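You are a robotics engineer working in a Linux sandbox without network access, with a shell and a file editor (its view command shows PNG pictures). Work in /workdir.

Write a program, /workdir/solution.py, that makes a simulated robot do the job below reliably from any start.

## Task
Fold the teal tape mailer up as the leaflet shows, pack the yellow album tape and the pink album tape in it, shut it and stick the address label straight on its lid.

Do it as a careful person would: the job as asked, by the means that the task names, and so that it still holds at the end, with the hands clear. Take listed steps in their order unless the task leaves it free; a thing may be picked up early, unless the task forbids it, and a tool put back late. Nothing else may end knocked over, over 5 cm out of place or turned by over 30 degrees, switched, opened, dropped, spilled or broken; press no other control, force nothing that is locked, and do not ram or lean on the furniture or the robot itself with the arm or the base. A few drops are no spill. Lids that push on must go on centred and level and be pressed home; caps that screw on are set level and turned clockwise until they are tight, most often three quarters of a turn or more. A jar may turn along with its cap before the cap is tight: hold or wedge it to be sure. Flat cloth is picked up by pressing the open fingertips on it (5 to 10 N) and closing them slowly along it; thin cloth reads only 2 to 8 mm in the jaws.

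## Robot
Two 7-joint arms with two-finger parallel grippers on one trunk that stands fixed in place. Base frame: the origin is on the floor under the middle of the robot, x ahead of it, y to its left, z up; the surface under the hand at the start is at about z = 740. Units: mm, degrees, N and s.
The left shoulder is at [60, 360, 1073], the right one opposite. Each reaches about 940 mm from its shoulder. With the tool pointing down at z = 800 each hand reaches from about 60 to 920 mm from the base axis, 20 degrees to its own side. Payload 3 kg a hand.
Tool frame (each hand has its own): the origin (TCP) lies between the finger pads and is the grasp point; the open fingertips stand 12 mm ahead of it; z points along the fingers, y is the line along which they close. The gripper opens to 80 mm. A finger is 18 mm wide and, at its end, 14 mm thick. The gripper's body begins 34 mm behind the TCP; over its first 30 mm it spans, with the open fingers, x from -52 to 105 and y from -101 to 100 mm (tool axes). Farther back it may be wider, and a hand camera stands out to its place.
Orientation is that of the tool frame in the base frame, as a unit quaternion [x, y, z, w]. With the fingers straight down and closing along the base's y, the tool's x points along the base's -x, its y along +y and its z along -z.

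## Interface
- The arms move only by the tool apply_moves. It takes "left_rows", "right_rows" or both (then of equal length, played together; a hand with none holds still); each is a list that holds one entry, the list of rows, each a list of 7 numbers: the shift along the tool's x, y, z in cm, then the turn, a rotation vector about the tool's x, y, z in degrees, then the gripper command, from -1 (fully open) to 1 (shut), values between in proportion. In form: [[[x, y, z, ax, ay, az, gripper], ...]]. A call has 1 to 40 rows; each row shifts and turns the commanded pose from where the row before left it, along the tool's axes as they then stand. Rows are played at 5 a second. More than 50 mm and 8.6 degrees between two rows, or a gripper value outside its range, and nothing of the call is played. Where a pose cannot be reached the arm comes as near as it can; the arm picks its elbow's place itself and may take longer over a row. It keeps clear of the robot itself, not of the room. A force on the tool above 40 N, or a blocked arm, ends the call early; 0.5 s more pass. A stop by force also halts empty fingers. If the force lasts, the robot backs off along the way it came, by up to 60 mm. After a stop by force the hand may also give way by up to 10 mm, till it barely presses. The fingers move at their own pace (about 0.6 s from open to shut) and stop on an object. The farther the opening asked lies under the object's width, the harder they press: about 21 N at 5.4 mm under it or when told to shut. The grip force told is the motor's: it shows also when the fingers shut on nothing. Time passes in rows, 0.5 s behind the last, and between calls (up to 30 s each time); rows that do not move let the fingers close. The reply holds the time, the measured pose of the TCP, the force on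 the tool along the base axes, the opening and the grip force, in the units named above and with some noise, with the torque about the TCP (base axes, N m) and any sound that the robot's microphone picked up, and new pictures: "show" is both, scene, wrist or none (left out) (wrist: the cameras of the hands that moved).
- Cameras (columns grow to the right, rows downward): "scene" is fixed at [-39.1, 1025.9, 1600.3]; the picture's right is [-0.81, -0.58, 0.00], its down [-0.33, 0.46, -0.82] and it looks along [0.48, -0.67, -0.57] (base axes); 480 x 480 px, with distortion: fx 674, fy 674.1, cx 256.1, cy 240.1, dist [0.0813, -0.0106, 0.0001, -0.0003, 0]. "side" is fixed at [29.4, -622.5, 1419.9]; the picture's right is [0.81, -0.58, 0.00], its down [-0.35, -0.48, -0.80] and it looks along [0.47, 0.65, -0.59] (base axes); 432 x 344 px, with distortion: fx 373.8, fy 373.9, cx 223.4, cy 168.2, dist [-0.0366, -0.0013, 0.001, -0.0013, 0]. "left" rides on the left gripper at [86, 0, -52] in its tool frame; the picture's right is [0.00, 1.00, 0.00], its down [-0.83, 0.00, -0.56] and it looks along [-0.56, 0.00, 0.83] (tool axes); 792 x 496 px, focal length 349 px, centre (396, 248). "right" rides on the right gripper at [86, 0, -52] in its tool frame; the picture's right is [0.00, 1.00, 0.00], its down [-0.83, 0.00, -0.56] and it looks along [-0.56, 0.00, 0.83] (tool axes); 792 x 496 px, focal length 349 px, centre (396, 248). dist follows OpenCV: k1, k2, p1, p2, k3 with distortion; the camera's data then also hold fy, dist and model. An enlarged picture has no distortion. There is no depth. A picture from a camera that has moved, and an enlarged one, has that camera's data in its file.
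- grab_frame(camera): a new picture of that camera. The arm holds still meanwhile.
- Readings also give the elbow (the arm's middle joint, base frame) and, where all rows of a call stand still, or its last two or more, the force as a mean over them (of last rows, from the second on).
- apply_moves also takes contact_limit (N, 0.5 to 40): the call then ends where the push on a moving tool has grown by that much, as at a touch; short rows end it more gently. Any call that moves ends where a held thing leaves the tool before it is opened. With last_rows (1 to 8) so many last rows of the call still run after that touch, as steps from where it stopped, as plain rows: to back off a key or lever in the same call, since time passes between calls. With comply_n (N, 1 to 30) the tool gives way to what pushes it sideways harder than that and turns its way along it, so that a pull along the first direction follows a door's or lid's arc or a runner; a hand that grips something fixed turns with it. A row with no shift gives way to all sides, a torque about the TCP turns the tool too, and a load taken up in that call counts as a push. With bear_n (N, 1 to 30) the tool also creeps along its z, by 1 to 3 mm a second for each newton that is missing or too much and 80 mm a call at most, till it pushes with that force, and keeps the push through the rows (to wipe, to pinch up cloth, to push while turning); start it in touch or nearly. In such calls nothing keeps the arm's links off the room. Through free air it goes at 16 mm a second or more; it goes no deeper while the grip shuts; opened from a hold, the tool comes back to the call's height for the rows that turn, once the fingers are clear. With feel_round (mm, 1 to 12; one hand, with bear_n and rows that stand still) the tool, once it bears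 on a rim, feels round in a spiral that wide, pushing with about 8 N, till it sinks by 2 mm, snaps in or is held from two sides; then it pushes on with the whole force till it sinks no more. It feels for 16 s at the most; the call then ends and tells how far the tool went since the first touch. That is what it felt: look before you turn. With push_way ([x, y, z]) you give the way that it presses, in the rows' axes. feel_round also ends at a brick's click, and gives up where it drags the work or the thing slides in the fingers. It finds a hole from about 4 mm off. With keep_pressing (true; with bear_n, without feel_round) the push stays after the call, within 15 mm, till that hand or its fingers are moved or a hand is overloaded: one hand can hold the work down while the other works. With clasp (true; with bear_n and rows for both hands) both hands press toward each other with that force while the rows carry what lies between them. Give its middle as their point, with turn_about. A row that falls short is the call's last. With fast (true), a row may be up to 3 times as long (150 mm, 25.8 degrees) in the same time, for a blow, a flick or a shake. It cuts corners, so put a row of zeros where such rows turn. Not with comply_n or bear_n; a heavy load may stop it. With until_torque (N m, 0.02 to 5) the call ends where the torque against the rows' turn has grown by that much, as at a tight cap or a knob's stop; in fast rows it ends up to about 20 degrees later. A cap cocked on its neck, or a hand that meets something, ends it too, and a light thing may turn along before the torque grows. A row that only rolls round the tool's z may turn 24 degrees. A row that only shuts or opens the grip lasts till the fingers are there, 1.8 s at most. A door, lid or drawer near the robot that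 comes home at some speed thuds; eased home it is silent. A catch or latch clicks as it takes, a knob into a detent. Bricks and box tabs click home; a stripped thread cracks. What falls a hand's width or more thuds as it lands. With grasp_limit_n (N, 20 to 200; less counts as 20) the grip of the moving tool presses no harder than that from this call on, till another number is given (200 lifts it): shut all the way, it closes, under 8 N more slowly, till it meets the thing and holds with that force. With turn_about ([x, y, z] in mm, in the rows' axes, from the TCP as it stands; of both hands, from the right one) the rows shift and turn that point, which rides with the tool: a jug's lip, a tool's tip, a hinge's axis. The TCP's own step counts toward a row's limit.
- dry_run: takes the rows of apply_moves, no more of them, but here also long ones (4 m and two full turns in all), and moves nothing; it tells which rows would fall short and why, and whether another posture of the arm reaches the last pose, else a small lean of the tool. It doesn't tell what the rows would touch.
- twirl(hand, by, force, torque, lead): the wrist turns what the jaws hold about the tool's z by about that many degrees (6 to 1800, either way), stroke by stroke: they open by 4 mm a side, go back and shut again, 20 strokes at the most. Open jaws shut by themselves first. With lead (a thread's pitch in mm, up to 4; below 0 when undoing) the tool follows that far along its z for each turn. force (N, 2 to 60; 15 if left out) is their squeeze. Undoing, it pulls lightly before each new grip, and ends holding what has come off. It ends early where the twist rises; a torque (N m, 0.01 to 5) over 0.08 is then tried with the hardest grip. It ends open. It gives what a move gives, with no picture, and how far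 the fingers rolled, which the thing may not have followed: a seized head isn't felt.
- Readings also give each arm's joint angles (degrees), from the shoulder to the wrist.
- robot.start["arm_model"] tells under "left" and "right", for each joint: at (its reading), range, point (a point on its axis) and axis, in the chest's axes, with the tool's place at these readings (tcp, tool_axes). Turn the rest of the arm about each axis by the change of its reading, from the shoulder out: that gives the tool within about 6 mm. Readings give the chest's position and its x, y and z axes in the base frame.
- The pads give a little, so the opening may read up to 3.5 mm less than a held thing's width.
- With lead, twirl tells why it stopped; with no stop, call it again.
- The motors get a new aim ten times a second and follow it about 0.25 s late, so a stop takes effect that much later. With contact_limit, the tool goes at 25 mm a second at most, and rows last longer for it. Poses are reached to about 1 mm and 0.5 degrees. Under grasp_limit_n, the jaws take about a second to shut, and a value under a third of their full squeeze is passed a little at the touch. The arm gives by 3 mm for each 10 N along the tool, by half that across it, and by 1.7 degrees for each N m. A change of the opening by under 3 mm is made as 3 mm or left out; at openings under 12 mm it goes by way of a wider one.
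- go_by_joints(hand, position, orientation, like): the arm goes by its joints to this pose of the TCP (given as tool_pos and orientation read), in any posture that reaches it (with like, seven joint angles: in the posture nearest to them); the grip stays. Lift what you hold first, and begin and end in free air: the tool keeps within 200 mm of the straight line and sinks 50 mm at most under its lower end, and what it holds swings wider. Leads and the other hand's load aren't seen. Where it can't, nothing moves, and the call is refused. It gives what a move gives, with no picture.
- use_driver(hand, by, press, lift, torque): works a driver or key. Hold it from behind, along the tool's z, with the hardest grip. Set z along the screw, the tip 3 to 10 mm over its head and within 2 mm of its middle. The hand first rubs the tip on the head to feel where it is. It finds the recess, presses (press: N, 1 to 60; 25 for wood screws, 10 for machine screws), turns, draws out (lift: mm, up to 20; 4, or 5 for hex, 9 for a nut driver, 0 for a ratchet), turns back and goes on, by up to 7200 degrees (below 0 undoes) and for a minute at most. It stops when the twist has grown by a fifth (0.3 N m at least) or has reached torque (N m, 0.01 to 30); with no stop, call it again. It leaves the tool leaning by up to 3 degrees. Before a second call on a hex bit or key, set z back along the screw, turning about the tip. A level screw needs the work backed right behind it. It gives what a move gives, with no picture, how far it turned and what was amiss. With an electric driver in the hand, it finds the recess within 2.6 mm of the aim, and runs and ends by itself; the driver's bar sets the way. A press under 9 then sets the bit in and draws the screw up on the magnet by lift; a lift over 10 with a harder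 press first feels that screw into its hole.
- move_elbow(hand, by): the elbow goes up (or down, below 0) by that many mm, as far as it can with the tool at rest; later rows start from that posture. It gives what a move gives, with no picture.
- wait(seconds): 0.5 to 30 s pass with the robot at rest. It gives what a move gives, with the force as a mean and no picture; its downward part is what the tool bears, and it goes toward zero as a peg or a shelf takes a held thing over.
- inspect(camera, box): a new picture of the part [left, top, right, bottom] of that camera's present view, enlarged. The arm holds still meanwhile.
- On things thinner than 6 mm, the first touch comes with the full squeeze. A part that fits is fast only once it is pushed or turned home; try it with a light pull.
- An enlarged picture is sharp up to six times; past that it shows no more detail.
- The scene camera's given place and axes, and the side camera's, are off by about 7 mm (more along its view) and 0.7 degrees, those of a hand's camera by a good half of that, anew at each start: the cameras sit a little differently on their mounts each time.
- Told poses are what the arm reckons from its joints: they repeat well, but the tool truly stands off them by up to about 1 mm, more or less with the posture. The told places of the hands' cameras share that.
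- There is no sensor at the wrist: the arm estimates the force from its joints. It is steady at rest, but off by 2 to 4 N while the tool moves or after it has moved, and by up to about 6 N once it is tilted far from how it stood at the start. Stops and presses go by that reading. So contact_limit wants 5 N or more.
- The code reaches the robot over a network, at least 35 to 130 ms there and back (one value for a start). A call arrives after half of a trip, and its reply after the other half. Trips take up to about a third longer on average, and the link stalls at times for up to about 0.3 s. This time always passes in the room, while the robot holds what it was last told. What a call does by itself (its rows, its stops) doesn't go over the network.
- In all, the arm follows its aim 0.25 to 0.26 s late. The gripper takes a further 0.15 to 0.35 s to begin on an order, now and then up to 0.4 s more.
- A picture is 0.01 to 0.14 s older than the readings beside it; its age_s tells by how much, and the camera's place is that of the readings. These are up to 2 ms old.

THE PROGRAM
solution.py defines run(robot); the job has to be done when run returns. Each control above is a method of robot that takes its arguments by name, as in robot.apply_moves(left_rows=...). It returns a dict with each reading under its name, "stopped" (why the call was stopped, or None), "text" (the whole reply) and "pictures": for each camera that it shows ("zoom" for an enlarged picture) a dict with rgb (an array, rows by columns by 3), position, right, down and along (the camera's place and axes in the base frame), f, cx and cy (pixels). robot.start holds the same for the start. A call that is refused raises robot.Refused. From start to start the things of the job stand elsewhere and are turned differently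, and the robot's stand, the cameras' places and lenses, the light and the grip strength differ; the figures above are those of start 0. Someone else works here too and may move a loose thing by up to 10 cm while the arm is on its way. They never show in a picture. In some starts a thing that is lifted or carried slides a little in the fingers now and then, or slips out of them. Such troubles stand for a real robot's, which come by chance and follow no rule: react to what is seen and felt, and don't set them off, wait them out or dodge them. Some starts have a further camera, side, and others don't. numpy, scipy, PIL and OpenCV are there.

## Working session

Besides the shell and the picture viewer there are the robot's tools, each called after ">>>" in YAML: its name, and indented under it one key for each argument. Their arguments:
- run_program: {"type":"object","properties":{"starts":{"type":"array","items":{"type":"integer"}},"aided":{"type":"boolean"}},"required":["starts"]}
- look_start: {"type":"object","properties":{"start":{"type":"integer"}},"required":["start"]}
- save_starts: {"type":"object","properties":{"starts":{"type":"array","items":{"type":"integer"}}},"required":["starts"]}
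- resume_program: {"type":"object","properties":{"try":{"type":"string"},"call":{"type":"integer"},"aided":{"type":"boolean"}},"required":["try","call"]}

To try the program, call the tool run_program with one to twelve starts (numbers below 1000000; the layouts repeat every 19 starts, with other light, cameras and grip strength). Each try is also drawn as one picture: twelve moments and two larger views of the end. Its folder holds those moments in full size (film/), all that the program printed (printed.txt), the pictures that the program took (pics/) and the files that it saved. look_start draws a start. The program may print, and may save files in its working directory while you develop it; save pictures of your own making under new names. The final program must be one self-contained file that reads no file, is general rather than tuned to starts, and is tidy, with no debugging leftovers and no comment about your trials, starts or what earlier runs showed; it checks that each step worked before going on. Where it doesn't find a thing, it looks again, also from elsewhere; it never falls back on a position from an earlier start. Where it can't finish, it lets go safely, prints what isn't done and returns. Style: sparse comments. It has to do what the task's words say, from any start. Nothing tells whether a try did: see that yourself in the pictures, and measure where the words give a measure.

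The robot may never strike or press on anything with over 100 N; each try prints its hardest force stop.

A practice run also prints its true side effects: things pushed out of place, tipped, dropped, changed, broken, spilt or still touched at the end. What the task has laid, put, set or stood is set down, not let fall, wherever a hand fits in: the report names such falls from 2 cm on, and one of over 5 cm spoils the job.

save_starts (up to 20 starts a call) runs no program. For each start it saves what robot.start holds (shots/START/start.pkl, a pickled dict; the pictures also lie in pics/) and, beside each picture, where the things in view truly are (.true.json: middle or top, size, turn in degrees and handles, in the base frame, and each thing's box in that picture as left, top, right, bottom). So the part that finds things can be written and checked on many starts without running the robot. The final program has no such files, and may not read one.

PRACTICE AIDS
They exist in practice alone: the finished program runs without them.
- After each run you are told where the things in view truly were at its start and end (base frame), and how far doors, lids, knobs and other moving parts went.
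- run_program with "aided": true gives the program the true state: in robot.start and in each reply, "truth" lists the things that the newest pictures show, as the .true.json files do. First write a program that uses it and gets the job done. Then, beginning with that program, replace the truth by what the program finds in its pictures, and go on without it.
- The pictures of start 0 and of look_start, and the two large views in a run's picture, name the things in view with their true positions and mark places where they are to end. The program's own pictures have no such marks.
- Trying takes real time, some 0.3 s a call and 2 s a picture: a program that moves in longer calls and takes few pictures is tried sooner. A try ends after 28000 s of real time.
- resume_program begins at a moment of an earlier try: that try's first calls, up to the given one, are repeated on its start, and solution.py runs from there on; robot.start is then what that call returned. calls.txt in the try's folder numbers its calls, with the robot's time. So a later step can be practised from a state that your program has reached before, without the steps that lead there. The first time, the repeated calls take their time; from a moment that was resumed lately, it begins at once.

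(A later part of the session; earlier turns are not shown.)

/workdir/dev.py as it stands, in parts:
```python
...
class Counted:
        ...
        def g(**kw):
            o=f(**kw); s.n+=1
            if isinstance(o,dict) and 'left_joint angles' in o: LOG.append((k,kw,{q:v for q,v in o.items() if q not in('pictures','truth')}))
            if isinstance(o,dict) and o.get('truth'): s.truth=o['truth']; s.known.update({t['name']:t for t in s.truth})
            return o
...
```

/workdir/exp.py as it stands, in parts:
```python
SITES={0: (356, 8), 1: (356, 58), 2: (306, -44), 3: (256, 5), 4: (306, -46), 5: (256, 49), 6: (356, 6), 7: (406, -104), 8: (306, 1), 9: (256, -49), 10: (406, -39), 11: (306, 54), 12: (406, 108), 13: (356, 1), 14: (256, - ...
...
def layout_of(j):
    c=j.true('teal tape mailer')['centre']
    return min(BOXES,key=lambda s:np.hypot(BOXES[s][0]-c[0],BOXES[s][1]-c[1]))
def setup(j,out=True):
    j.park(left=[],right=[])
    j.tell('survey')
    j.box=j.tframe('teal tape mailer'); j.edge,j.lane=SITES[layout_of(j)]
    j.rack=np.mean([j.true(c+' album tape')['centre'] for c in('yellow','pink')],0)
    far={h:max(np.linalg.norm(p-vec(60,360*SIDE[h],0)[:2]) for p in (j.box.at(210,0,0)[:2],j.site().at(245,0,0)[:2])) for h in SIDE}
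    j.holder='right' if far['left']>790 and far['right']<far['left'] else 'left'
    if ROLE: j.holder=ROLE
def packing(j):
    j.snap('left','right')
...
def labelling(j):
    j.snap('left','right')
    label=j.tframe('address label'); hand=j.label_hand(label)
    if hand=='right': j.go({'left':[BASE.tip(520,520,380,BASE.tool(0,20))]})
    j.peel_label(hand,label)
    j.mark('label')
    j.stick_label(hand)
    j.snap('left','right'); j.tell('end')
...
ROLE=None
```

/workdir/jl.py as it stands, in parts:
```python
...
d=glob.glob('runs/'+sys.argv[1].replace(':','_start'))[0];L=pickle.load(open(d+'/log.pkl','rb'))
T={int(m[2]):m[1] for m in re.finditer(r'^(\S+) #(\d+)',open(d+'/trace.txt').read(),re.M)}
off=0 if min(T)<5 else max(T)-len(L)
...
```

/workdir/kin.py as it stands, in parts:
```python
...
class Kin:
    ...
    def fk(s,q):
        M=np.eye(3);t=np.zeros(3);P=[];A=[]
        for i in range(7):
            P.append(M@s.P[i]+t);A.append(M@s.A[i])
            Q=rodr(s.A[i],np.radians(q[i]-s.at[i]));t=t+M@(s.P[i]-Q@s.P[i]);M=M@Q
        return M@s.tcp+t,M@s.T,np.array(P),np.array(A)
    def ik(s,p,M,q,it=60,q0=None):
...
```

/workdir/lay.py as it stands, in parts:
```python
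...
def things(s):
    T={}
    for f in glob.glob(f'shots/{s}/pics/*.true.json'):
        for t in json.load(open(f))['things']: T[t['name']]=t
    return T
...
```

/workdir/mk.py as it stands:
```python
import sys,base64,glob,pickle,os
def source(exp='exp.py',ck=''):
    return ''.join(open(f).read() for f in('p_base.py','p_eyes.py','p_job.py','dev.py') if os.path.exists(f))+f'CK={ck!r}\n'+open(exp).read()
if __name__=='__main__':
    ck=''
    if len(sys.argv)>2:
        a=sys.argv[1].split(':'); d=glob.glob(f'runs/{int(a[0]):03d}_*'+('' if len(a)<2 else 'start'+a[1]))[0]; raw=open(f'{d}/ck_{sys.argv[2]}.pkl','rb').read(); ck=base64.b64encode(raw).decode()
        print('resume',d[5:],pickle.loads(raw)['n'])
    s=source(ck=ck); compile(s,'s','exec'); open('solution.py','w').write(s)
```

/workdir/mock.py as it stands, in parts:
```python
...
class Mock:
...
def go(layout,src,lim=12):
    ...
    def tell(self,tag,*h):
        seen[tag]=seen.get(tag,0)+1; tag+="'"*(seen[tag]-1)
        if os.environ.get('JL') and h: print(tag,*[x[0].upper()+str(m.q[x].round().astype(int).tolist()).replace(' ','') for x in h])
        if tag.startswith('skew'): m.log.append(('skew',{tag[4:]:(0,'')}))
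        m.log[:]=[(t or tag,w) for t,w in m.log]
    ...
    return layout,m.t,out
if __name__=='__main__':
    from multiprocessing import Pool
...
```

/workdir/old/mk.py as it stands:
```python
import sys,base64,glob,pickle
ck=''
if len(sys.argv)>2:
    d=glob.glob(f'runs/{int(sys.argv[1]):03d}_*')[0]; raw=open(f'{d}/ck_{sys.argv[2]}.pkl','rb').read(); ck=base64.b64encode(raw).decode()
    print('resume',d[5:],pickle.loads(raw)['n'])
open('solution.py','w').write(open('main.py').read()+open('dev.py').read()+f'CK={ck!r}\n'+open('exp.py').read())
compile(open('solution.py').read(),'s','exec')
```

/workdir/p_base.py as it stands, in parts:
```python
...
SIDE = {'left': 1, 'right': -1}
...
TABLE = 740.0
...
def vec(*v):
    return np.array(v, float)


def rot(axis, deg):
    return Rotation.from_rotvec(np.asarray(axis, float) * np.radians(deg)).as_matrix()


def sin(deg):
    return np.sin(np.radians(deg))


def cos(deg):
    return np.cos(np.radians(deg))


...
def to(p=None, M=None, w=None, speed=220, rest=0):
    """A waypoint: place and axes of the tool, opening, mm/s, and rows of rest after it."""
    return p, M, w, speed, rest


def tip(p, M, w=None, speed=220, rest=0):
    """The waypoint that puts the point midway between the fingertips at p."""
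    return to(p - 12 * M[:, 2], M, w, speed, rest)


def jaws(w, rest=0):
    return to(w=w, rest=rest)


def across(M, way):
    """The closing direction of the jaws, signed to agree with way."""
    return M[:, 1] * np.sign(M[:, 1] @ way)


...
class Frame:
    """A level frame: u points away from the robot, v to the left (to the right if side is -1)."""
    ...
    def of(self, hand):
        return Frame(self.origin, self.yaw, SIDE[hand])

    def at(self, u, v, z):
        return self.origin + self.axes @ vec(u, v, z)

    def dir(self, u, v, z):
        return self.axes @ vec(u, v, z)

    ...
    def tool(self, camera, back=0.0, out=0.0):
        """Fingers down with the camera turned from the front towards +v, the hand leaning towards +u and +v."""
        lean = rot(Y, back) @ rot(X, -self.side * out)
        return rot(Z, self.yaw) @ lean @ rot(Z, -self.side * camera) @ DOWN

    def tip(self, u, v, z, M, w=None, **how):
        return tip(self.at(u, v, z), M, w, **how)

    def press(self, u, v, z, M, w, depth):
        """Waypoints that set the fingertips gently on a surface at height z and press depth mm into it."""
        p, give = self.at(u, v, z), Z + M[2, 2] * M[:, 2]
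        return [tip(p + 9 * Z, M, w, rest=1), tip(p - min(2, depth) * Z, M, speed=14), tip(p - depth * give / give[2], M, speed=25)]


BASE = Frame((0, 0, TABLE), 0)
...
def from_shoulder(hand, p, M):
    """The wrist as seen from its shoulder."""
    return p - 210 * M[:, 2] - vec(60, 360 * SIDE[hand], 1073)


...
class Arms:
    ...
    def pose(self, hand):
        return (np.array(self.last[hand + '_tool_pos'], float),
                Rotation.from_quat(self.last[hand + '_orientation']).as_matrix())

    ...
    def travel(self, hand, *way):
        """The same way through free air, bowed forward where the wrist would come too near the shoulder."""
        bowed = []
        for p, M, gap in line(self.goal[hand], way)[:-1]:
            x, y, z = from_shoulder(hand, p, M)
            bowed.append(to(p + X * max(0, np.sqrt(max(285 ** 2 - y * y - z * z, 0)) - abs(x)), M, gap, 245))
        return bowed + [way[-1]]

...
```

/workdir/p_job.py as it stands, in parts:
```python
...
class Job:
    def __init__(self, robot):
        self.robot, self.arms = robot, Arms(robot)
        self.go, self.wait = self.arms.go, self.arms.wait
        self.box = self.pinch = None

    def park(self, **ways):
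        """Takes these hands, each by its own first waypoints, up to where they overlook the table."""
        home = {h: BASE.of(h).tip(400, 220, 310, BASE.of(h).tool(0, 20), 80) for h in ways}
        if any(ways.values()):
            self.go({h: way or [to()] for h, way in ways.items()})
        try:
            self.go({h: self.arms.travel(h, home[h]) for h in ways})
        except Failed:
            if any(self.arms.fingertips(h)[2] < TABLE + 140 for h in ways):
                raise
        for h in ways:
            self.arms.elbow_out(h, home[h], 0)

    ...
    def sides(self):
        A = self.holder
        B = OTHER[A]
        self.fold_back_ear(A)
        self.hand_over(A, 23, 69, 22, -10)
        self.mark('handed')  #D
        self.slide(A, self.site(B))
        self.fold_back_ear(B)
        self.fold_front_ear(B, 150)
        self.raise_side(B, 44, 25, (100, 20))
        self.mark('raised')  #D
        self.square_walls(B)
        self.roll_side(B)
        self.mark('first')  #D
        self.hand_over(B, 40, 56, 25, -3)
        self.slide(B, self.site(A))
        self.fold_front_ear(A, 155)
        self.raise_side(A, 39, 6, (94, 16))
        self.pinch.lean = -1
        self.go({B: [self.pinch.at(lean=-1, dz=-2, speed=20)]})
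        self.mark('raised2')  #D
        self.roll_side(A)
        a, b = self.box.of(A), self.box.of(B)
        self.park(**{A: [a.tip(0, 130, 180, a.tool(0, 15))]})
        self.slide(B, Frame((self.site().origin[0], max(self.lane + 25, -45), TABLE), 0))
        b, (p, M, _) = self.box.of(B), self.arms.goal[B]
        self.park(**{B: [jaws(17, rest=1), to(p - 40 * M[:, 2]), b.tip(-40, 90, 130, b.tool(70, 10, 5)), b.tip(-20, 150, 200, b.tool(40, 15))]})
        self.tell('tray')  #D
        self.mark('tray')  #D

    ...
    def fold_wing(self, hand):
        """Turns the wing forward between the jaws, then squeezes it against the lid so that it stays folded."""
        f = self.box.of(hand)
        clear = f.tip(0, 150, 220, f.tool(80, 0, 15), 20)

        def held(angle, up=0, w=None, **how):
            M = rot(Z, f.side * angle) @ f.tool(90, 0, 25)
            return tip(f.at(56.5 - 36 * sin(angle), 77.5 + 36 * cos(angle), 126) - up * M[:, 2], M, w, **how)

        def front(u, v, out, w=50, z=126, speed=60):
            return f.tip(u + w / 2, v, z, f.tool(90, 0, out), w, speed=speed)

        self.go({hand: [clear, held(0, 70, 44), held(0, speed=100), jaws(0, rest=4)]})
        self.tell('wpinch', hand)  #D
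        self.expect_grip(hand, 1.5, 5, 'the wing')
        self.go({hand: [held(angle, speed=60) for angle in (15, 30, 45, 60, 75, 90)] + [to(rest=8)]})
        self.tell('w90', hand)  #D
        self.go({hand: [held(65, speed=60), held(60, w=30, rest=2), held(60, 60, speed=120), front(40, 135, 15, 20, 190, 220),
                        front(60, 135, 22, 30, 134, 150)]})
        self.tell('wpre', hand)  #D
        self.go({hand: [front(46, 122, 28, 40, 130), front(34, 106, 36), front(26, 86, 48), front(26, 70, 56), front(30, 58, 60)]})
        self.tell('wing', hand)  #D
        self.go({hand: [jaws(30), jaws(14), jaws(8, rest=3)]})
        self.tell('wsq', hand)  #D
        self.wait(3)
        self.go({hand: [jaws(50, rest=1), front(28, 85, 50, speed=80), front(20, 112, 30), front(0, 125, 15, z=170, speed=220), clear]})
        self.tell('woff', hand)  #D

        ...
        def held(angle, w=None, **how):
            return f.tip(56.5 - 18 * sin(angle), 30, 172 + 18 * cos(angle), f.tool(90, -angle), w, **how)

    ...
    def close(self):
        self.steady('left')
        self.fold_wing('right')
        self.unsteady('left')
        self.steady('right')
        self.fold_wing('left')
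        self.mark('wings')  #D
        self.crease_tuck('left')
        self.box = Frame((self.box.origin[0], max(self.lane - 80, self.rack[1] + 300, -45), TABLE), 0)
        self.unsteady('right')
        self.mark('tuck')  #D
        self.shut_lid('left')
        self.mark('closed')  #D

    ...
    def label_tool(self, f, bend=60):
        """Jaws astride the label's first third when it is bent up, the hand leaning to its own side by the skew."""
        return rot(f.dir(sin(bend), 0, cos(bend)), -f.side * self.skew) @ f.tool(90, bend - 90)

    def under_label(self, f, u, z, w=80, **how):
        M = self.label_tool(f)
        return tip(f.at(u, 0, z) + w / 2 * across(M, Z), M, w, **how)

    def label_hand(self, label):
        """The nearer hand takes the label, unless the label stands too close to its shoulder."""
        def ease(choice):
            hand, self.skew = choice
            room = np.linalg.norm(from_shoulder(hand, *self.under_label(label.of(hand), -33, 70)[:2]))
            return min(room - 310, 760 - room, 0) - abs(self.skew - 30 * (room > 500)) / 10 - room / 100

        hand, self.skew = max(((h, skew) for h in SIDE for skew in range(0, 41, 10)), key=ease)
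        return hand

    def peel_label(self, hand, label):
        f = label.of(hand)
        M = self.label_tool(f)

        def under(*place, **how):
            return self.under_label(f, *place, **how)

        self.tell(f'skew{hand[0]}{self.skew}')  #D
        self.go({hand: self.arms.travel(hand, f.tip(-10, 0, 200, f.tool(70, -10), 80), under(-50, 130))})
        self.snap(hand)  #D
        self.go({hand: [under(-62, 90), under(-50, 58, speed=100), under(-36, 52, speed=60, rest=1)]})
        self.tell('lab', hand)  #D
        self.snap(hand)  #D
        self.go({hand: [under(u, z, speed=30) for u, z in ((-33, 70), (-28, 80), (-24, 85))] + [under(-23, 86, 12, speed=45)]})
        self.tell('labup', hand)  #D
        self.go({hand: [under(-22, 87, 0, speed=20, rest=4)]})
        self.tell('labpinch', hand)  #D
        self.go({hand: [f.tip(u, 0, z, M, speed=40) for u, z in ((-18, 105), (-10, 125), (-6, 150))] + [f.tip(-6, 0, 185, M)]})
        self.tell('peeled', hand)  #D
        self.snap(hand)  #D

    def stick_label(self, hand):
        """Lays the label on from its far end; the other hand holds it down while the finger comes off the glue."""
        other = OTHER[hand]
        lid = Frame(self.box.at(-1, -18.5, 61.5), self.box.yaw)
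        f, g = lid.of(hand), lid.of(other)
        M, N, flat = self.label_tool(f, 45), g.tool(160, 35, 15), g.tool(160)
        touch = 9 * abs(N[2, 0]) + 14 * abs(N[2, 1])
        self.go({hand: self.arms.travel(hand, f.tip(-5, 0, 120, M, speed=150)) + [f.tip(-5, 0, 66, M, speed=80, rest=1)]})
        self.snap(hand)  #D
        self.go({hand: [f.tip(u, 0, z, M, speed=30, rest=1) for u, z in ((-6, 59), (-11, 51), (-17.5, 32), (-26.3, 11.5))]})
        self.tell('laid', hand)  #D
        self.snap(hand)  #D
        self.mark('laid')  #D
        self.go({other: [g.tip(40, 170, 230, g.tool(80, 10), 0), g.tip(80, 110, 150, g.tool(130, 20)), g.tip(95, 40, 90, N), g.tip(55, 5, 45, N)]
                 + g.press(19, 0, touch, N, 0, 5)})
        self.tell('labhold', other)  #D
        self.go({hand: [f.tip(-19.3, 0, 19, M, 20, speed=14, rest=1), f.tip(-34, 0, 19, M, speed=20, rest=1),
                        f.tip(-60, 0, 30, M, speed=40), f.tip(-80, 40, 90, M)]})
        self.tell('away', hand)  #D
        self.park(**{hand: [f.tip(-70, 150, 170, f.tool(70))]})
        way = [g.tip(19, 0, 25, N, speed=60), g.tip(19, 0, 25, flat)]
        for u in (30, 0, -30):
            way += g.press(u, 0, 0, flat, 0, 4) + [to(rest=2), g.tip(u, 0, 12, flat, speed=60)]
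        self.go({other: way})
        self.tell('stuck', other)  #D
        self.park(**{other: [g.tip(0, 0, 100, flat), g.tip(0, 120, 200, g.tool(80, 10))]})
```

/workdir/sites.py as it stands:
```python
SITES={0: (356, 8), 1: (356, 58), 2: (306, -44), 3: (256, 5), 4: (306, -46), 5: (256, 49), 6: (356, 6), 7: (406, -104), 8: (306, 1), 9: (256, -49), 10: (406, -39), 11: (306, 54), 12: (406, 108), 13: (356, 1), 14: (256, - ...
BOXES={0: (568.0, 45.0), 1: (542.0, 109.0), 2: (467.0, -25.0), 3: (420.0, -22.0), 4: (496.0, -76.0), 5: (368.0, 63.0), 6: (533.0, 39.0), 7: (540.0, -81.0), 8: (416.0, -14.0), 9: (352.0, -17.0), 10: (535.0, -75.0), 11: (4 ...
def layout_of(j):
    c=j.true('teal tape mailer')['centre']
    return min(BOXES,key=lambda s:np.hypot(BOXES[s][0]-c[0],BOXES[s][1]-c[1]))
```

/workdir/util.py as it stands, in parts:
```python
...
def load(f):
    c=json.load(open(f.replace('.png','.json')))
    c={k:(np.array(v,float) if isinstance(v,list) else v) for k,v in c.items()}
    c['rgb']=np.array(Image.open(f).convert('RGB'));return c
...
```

```bash
cd /workdir && python3 - <<'E'
import pickle,re
for d in ('078_start0','078_start16','075_start15'):
    L=pickle.load(open(f'runs/{d}/log.pkl','rb'));T={m[1]:int(m[2]) for m in re.finditer(r'^(\S+) #(\d+)',open(f'runs/{d}/trace.txt').read(),re.M)}
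    for t in('tuck','bent','palm'):
        o=L[T[t]-1][2]; print(d,t,o['left_force'],o['right_force'])
s=open('p_job.py').read()
s=s.replace("home = {h: BASE.of(h).tip(400, 220, 310, BASE.of(h).tool(0, 20), 80) for h in ways}",
"home = {h: tip(vec(400, self.lane + 220 * SIDE[h], TABLE + 310), BASE.tool(0, 20), 80) for h in ways}")
s=s.replace("        self.box = self.pinch = None\n","        self.box = self.pinch = None\n        self.lane = 0\n")
s=s.replace("max(self.lane + 25, -45)","max(self.lane + 40, -45)")
s=s.replace("[clear, held(0, 70, 44), held(0, speed=100), jaws(0, rest=4)]","[clear, f.tip(45, 130, 185, f.tool(90, -8, 20), 44), held(0, 36), held(0, speed=100), jaws(0, rest=4)]")
s=s.replace("""front(40, 135, 15, 20, 190, 220),
                        front(60, 135, 22, 30, 134, 150)]})""","""front(30, 120, 15, 20, 175, 220),
                        front(52, 130, 18, 24, 160, 220), front(54, 130, 22, 28, 134, 150)]})""")
a=s.index("    def label_hand"); b=s.index("    def peel_label")
s=s[:a]+'''    def label_hand(self, label):
        """The hand, and its skew, for which neither the feeder nor the box is too near or too far."""
        def ease(choice):
            hand, self.skew = choice
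            f = self.box.of(hand)
            rooms = [np.linalg.norm(from_shoulder(hand, *pose[:2])) for pose in
                     (self.under_label(label.of(hand), -33, 70), f.tip(-60, -18 * f.side, 90, self.label_tool(f, 45)))]
            return min(min(rooms) - 315, 745 - max(rooms), 0) - self.skew / 10 - max(rooms) / 100

        hand, self.skew = max(((h, skew) for h in SIDE for skew in range(0, 56, 5)), key=ease)
        return hand

'''+s[b:]
a=s.index("        M, N, flat = self.label_tool(f, 45), g.tool(160, 35, 15)")
s=s[:a]+'''        aside = (self.lane - lid.origin[1]) * g.side
        M, N, flat = self.label_tool(f, 45), g.tool(165, 36, np.clip(aside / 5, -12, 12)), f.tool(0)
        touch = 9 * abs(N[2, 0]) + 14 * abs(N[2, 1])
        self.go({hand: self.arms.travel(hand, f.tip(-5, 0, 120, M, speed=150)) + [f.tip(-5, 0, 66, M, speed=80, rest=1)]})
        self.snap(hand)  #D
        self.go({hand: [f.tip(u, 0, z, M, speed=30, rest=1) for u, z in ((-6, 59), (-11, 51), (-17.5, 32), (-26.3, 11.5))]})
        self.tell('laid', hand)  #D
        self.snap(hand)  #D
        self.mark('laid')  #D
        above = [g.tip(70, aside + 130, 240, g.tool(110, 20), 0), g.tip(110, aside + 10, 190, g.tool(165, 30)), g.tip(80, 0, 70, N)]
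        self.go({other: above + [g.tip(50, 0, 40, N)] + g.press(19, 0, touch, N, 0, 5)})
        self.tell('labhold', other)  #D
        self.go({hand: [f.tip(-19.3, 0, 19, M, 20, speed=14, rest=1), f.tip(-34, 0, 19, M, speed=20, rest=1), f.tip(-58, 0, 28, M, speed=40)]})
        self.tell('away', hand)  #D
        self.park(**{other: [g.tip(30, 0, 30, N, speed=60), *above[::-1]]})
        way = [f.tip(-45, 0, 70, M), f.tip(0, 0, 70, f.tool(60)), f.tip(30, 0, 40, flat, 0)]
        for u in (30, 0, -30):
            way += f.press(u, 0, 0, flat, 0, 4) + [to(rest=2), f.tip(u, 0, 12, flat, speed=60)]
        self.go({hand: way})
        self.tell('stuck', hand)  #D
        self.park(**{hand: [f.tip(0, 20, 100, f.tool(0, 10))]})
'''
open('p_job.py','w').write(s)
s=open('e_full.py').read()
s=s.replace("    if ROLE: j.holder=ROLE\n","    if ROLE: j.holder=ROLE\n")
open('e_full.py','w').write(s)
E
cat sites.py e_full.py > exp.py; time LIM=6 python3 mock.py exp.py 2>&1 | tail -40| cut -c1-250
```

```text
078_start0 tuck [-0.9, 1.8, 1.8] [1.0, -0.7, 0.8]
078_start0 bent [-1.5, 0.7, -0.2] [-0.2, 0.1, 0.6]
078_start0 palm [-2.0, -0.1, 3.8] [0.3, -0.1, 0.6]
078_start16 tuck [-2.2, -2.6, -0.7] [-1.5, -1.9, 1.0]
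078_start16 bent [-0.3, -0.2, -0.7] [-1.2, -2.1, 2.2]
078_start16 palm [-1.0, -1.8, 1.6] [-0.2, -1.3, 0.7]
075_start15 tuck [1.2, 0.9, 0.7] [0.3, -2.0, 0.3]
075_start15 bent [1.0, -0.4, -0.3] [0.5, -2.4, 1.6]
075_start15 palm [-1.0, -0.3, 2.8] [1.4, -1.9, 1.6]
wing | R j2 [15x 0:5]
steady' | R j7 [15x 0]; L j7 [14:4 15:2]
wing' | L j2 [0:6 6:6 7:4 10:4 12:6 18:6]
bent | arms body-body [19x 0]
lean | R j7 [15x 0:0]; nearR  [15:-1]
skew | l20  [0 3 13]; l0  [1 2 6 7 10 11 12]; r0  [4 5 9 14 15]; l40  [8]; r15  [16]; l25  [17]; l5  [18]
labhold | arms body-blk [0:5 8 13:5 17:3]; L j2 [4:3 5:5 9:5]; R j4 [12]; reachR  [12:-23]
stuck | arms l6-body [0:2 1 11:1 12:5 18:5]
end | arms l6-body [1]
lab | L j2 [3 8:4]; reachR  [16:-6]
T138 | R:pickup l6 [4:6 8:4 11:5 17:4]
be | L:labelfe cam [5:1]
be140 | L:labelfe cam [5:4]
be1' | R:pinkalb l5p [5:5]; R:picksup body [15:2]
fe' | L:labelfe body [5:6]
off | R:pickup body [7:3]
laid | L j5 [8]; reachL  [8:-27]
away | reachL  [8:-25]; L j5 [8]; arms body-blk [8:0]
steady | L j7 [9:4 14:1 15]
turned | nearR  [15:-4]
be1 | L:labelfe l5p [15:3]
be' | R:picksup body [15]
slid'' | nearR  [15:4]
real	0m56.331s
user	1m45.673s
sys	0m0.480s
```

```bash
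cd /workdir && python3 - <<'E'
s=open('p_job.py').read()
s=s.replace("self.lane + 220 * SIDE[h]","self.lane + 235 * SIDE[h]")
s=s.replace("max(self.lane - 80, self.rack[1] + 300, -45)","max(min(self.lane, 20), self.rack[1] + 300, -45)")
s=s.replace("g.tool(165, 36, np.clip(aside / 5, -12, 12))","g.tool(165, 34, 6)")
s=s.replace("g.tip(70, aside + 130, 240, g.tool(110, 20), 0), g.tip(110, aside + 10, 190, g.tool(165, 30)), g.tip(80, 0, 70, N)]","g.tip(50, aside + 130, 240, g.tool(110, 15), 0), g.tip(85, aside + 10, 190, g.tool(165, 22)), g.tip(80, 0, 70, N)]")
s=s.replace("g.press(19, 0, touch, N, 0, 5)","g.press(27, 0, touch, N, 0, 5)").replace("g.tip(30, 0, 30, N, speed=60)","g.tip(38, 0, 30, N, speed=60)")
s=s.replace("745 - max(rooms)","725 - max(rooms)")
open('p_job.py','w').write(s)
E
cat sites.py e_full.py > exp.py; LIM=8 ONLY="skew lab labup labpinch peeled laid labhold away stuck end shut c48 c68 closed lean" python3 mock.py exp.py 2>&1 | tail -40| cut -c1-250;  JL=1 python3 mock.py exp.py 8 | grep -A8 '^shut';JL=1 python3 mock.py exp.py 16 | grep -A8 '^shut'
```

```text
lean | R j7 [15x 0:0]; nearR  [15:-1]
skew | l20  [0 3 13]; l0  [1 2 6 7 10 11 12]; r0  [4 5 9 14 15]; l40  [8]; r20  [16]; l25  [17]; l5  [18]
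labhold | R j2 [0:8 1:6 6:8 11:6 12:5 17:6 18:8]; R:pickup l6 [3 11:4 17:4]; L j2 [4:5 9:5 14:3 15:4]
lab | L j2 [3 8:4 17:8]; reachR  [16:-6]
stuck | R:pickup l6 [3 11:7 17:7]
laid | L j5 [8]; reachL  [8:-134]
away | reachL  [8:-129]; L j2 [8]
shut L[-21,38,59,137,-53,38,28]
lab L[-139,91,58,161,-81,46,-99]
labup L[-141,83,61,165,-74,42,-102]
labpinch L[-141,82,60,165,-74,42,-103]
peeled L[-144,86,81,168,-59,49,-97]
laid L[-55,99,64,145,-164,48,9]
labhold R[-33,90,80,106,-58,85,-94]
away L[-51,88,69,151,-164,51,21]
stuck L[-31,81,82,127,-88,78,95]
shut L[-26,32,60,145,-52,33,26]
lab R[44,69,45,71,-91,49,27]
labup R[44,66,46,73,-91,51,28]
labpinch R[45,66,46,73,-91,51,29]
peeled R[41,59,51,75,-84,55,22]
laid R[1,26,47,143,-140,41,73]
labhold L[-34,89,80,110,-58,84,-93]
away R[1,21,51,147,-135,41,75]
stuck R[4,26,42,135,-35,30,74]
```

```bash
cd /workdir && cat > post.py <<'E'
from kin import *
from scipy.spatial.transform import Rotation as R
KK={h:Kin(h) for h in('left','right')}
def family(h,p,M,seeds=((-35,69,72,132,-85,63),(10,-10,0,130,0,60),(-90,-20,120,150,60,40),(-60,60,60,140,20,-20)),step=6):
    K=KK[h];out=[]
    for sd in seeds:
        for j7 in (60,-100):
            q,e=K.ik(p,M,np.r_[sd,j7],80)
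            if e>2e-3 or any(np.abs(q-o).max()<10 for o in out): continue
            for sg in(1,-1):
                r=q.copy();prev=None
                for _ in range(90):
                    x,N,P,A=K.fk(r);n=np.linalg.svd(np.r_[np.cross(A,x-P).T/300,A.T])[2][-1]
                    n=n*(sg if prev is None else np.sign(n@prev));prev=n
                    r2,e=K.ik(p,M,r+n*step,6)
                    if e>2e-3 or np.abs(r2-r).max()<step/6: break
                    r=r2;out.append(r)
    return out
def margin(h,q):
    K=KK[h];m=np.minimum(q-K.rng[:,0],K.rng[:,1]-q);return min(m.min(),abs(q[5])+5)
def best(h,p,M):
    F=[q for q in family(h,p,M) if KK[h].fk(q)[2][3][1]*(1 if h=='left' else -1)>200]
    if not F: return -1,np.zeros(7)
    q=max(F,key=lambda q:margin(h,q));return margin(h,q),q
if __name__=='__main__':
    exec(open('p_base.py').read());exec(open('sites.py').read())
    from lay import things
    def ltool(f,sk,bend): return rot(f.dir(sin(bend),0,cos(bend)),-f.side*sk)@f.tool(90,bend-90)
    fmt=lambda m,q:f"{m:.0f}{q.round().astype(int).tolist()}".replace(' ','')
    for h,sks in(('left',(0,20,40)),('right',(0,15,30))):
        for sk in sks:
            for x,y in((421,20),(421,-45)):
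                f=Frame((x-1,y-18.5,801.5),0).of(h);print('lay',h,sk,x,y,fmt(*best(h,*f.tip(-34,0,19,ltool(f,sk,45))[:2])))
    for s in (0,3,8,13,16,17):
        t=things(s)['address label']
        for h,sks in(('left',(0,20,40)),('right',(0,15,30))):
            o=[]
            for sk in sks:
                f=Frame((*t['centre'][:2],740),t['yaw']+90).of(h);M=ltool(f,sk,60);o.append(fmt(*best(h,*tip(f.at(-50,0,58)+40*across(M,Z),M)[:2])))
            print(s,h,*o)
E
time python3 post.py
```

```text
lay left 0 421 20 32[78,17,-24,142,-100,30,61]
lay left 0 421 -45 41[51,22,8,133,-94,40,53]
lay left 20 421 20 23[-15,29,60,148,-141,45,68]
lay left 20 421 -45 31[17,24,37,138,-133,38,73]
lay left 40 421 20 -1[0,0,0,0,0,0,0]
lay left 40 421 -45 -1[0,0,0,0,0,0,0]
lay right 0 421 20 33[79,18,-24,141,-99,30,60]
lay right 0 421 -45 26[100,18,-51,148,-111,23,71]
lay right 15 421 20 31[58,15,-7,143,-133,28,85]
lay right 15 421 -45 22[10,12,33,152,-142,35,82]
lay right 30 421 20 7[-31,46,67,150,-157,48,61]
lay right 30 421 -45 -1[0,0,0,0,0,0,0]
0 left 21[-82,23,65,153,-139,17,27] 20[-106,59,64,154,-123,17,-26] 19[62,-79,-121,155,-84,23,-81]
0 right -1[0,0,0,0,0,0,0] -1[0,0,0,0,0,0,0] -1[0,0,0,0,0,0,0]
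3 left 10[-107,17,96,164,121,6,101] 10[40,-87,-113,164,-82,58,-115] 20[-127,79,70,154,-51,60,-132]
3 right -1[0,0,0,0,0,0,0] -1[0,0,0,0,0,0,0] -1[0,0,0,0,0,0,0]
8 left 11[-109,27,78,163,-151,15,20] 11[-116,49,58,163,-116,7,-47] 11[-141,87,59,163,-78,44,-101]
8 right -1[0,0,0,0,0,0,0] -1[0,0,0,0,0,0,0] -1[0,0,0,0,0,0,0]
13 left 20[-82,25,66,154,-143,15,24] 19[-103,58,62,155,-116,15,-38] 18[65,-80,-119,156,-76,28,-91]
13 right -1[0,0,0,0,0,0,0] -1[0,0,0,0,0,0,0] 14[15,85,72,83,-124,52,24]
16 left 4[-128,29,84,170,-159,14,16] 11[-116,39,57,159,-151,-6,-10] 6[19,-91,-124,168,-79,60,-110]
16 right -1[0,0,0,0,0,0,0] -1[0,0,0,0,0,0,0] -1[0,0,0,0,0,0,0]
17 left 16[-100,29,70,157,-148,13,13] 14[-113,53,59,159,-102,9,-62] 17[50,-82,-117,157,-69,39,-104]
17 right -1[0,0,0,0,0,0,0] -1[0,0,0,0,0,0,0] -1[0,0,0,0,0,0,0]
real	0m7.725s
user	0m7.751s
sys	0m0.083s
```

```bash
cd /workdir && sed -i "s/if KK\[h\].fk(q)\[2\]\[3\]\[1\]\*(1 if h=='left' else -1)>200\]/if KK[h].fk(q)[2][3][1]*(1 if h=='left' else -1)>50]/; s/('left',(0,20,40)),('right',(0,15,30))/('left',(0,10)),('right',(0,10,20))/g; s/for s in (0,3,8,13,16,17)/for s in (0,2,3,8,11,13,16,17,18)/" post.py && python3 post.py
```

```text
lay left 0 421 20 32[87,19,-32,142,-99,27,61]
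lay left 0 421 -45 41[63,22,-4,133,-92,36,53]
lay left 10 421 20 31[73,16,-21,142,-123,26,78]
lay left 10 421 -45 39[46,21,10,135,-112,34,66]
lay right 0 421 20 33[83,18,-29,141,-99,28,61]
lay right 0 421 -45 26[104,20,-54,148,-111,21,73]
lay right 10 421 20 32[69,16,-17,142,-122,27,77]
lay right 10 421 -45 25[94,16,-46,149,-137,23,93]
lay right 20 421 20 24[-14,29,60,148,-140,45,68]
lay right 20 421 -45 15[-38,36,71,156,-149,48,62]
0 left 21[-82,23,65,153,-139,17,27] 21[-96,41,67,153,-136,16,6]
0 right 30[68,69,-3,49,-31,51,-10] 37[67,62,-4,65,-31,33,-9] 34[45,64,26,69,-70,29,7]
2 left 20[25,7,-22,154,-113,15,55] 21[-41,9,40,153,-139,16,72]
2 right 42[38,57,31,82,-73,37,-12] 36[25,63,45,84,-85,32,-12] 29[17,70,52,85,-90,26,-16]
3 left 10[-107,17,96,164,121,6,101] 17[-99,42,76,150,145,-16,57]
3 right -1[0,0,0,0,0,0,0] -1[0,0,0,0,0,0,0] 34[75,65,-1,57,-42,55,38]
8 left 11[-109,27,78,163,-151,15,20] 13[-97,14,86,160,147,8,103]
8 right 31[73,68,-1,49,-34,59,3] 39[72,60,-3,67,-37,40,8] 40[54,59,21,73,-70,35,23]
11 left 23[-108,56,66,151,-111,21,-59] 23[68,-65,-113,151,-90,25,-85]
11 right -1[0,0,0,0,0,0,0] -1[0,0,0,0,0,0,0] -1[0,0,0,0,0,0,0]
13 left 20[-82,25,66,154,-143,15,24] 20[-94,43,66,154,-134,15,-5]
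13 right 36[68,63,-3,60,-34,53,2] 42[63,57,2,73,-44,37,9] 40[42,59,29,77,-79,36,24]
16 left 4[-128,29,84,170,-159,14,16] 9[-119,22,93,165,154,5,80]
16 right 25[65,74,31,43,-64,71,11] 39[77,60,-3,65,-36,43,11] 41[61,58,17,73,-66,36,26]
17 left 16[-100,29,70,157,-148,13,13] 16[-110,47,65,158,-127,13,-28]
17 right -1[0,0,0,0,0,0,0] 33[70,66,-1,55,-35,46,5] 37[61,62,9,66,-54,33,16]
18 left 20[-93,41,66,154,-131,15,-20] 19[-100,54,64,155,-109,16,-54]
18 right 21[71,78,-10,32,-21,73,8] 37[68,62,-3,62,-36,51,18] 42[62,57,3,73,-53,38,29]
```

```bash
cd /workdir && cat > e_survey.py <<'E'
def dry(j,hand,way):
    poses=[j.arms.goal[hand]]
    for p,M,w,_,_ in way: poses.append((p,M,80))
    rows=[[*map(float,M.T@(q-p)/10),*map(float,Rotation.from_matrix(M.T@N).as_rotvec(degrees=True)),-1] for (p,M,_),(q,N,_) in zip(poses,poses[1:])]
    return j.robot.dry_run(**{hand+'_rows':[rows]})
def experiment(j):
    j.park(left=[],right=[]); j.snap('left','right')
    j.go({h:[BASE.of(h).tip(470,140,290,BASE.of(h).tool(110))] for h in SIDE}); j.snap('left','right')
    j.box=j.tframe('teal tape mailer'); j.edge,j.lane=SITES[layout_of(j)]
    j.park(left=[],right=[]); j.snap('left','right')
    label=j.tframe('address label'); out=open('dry.txt','w')
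    for hand,skews in(('left',(-40,-20,0,20)),('right',(-15,0,10,20,30,40))):
        if hand=='right': j.go({'left':[BASE.tip(520,540,380,BASE.tool(0,20))]})
        f=label.of(hand)
        for j.skew in skews:
            r=dry(j,hand,[f.tip(-10,0,200,f.tool(70,-10),80)]+[j.under_label(f,*c) for c in((-50,130),(-62,90),(-50,58),(-33,70))])
            print(hand,j.skew,round(np.linalg.norm(from_shoulder(hand,*j.under_label(f,-33,70)[:2]))),r['text'].replace('\n',' | '),file=out)
    print({k:str(v)[:100] for k,v in r.items()},file=out); out.close()
    pickle.dump(j.robot.known,open('known.pkl','wb'))
E
cat sites.py e_survey.py > exp.py; python3 mk.py
```

```text
(no output)
```

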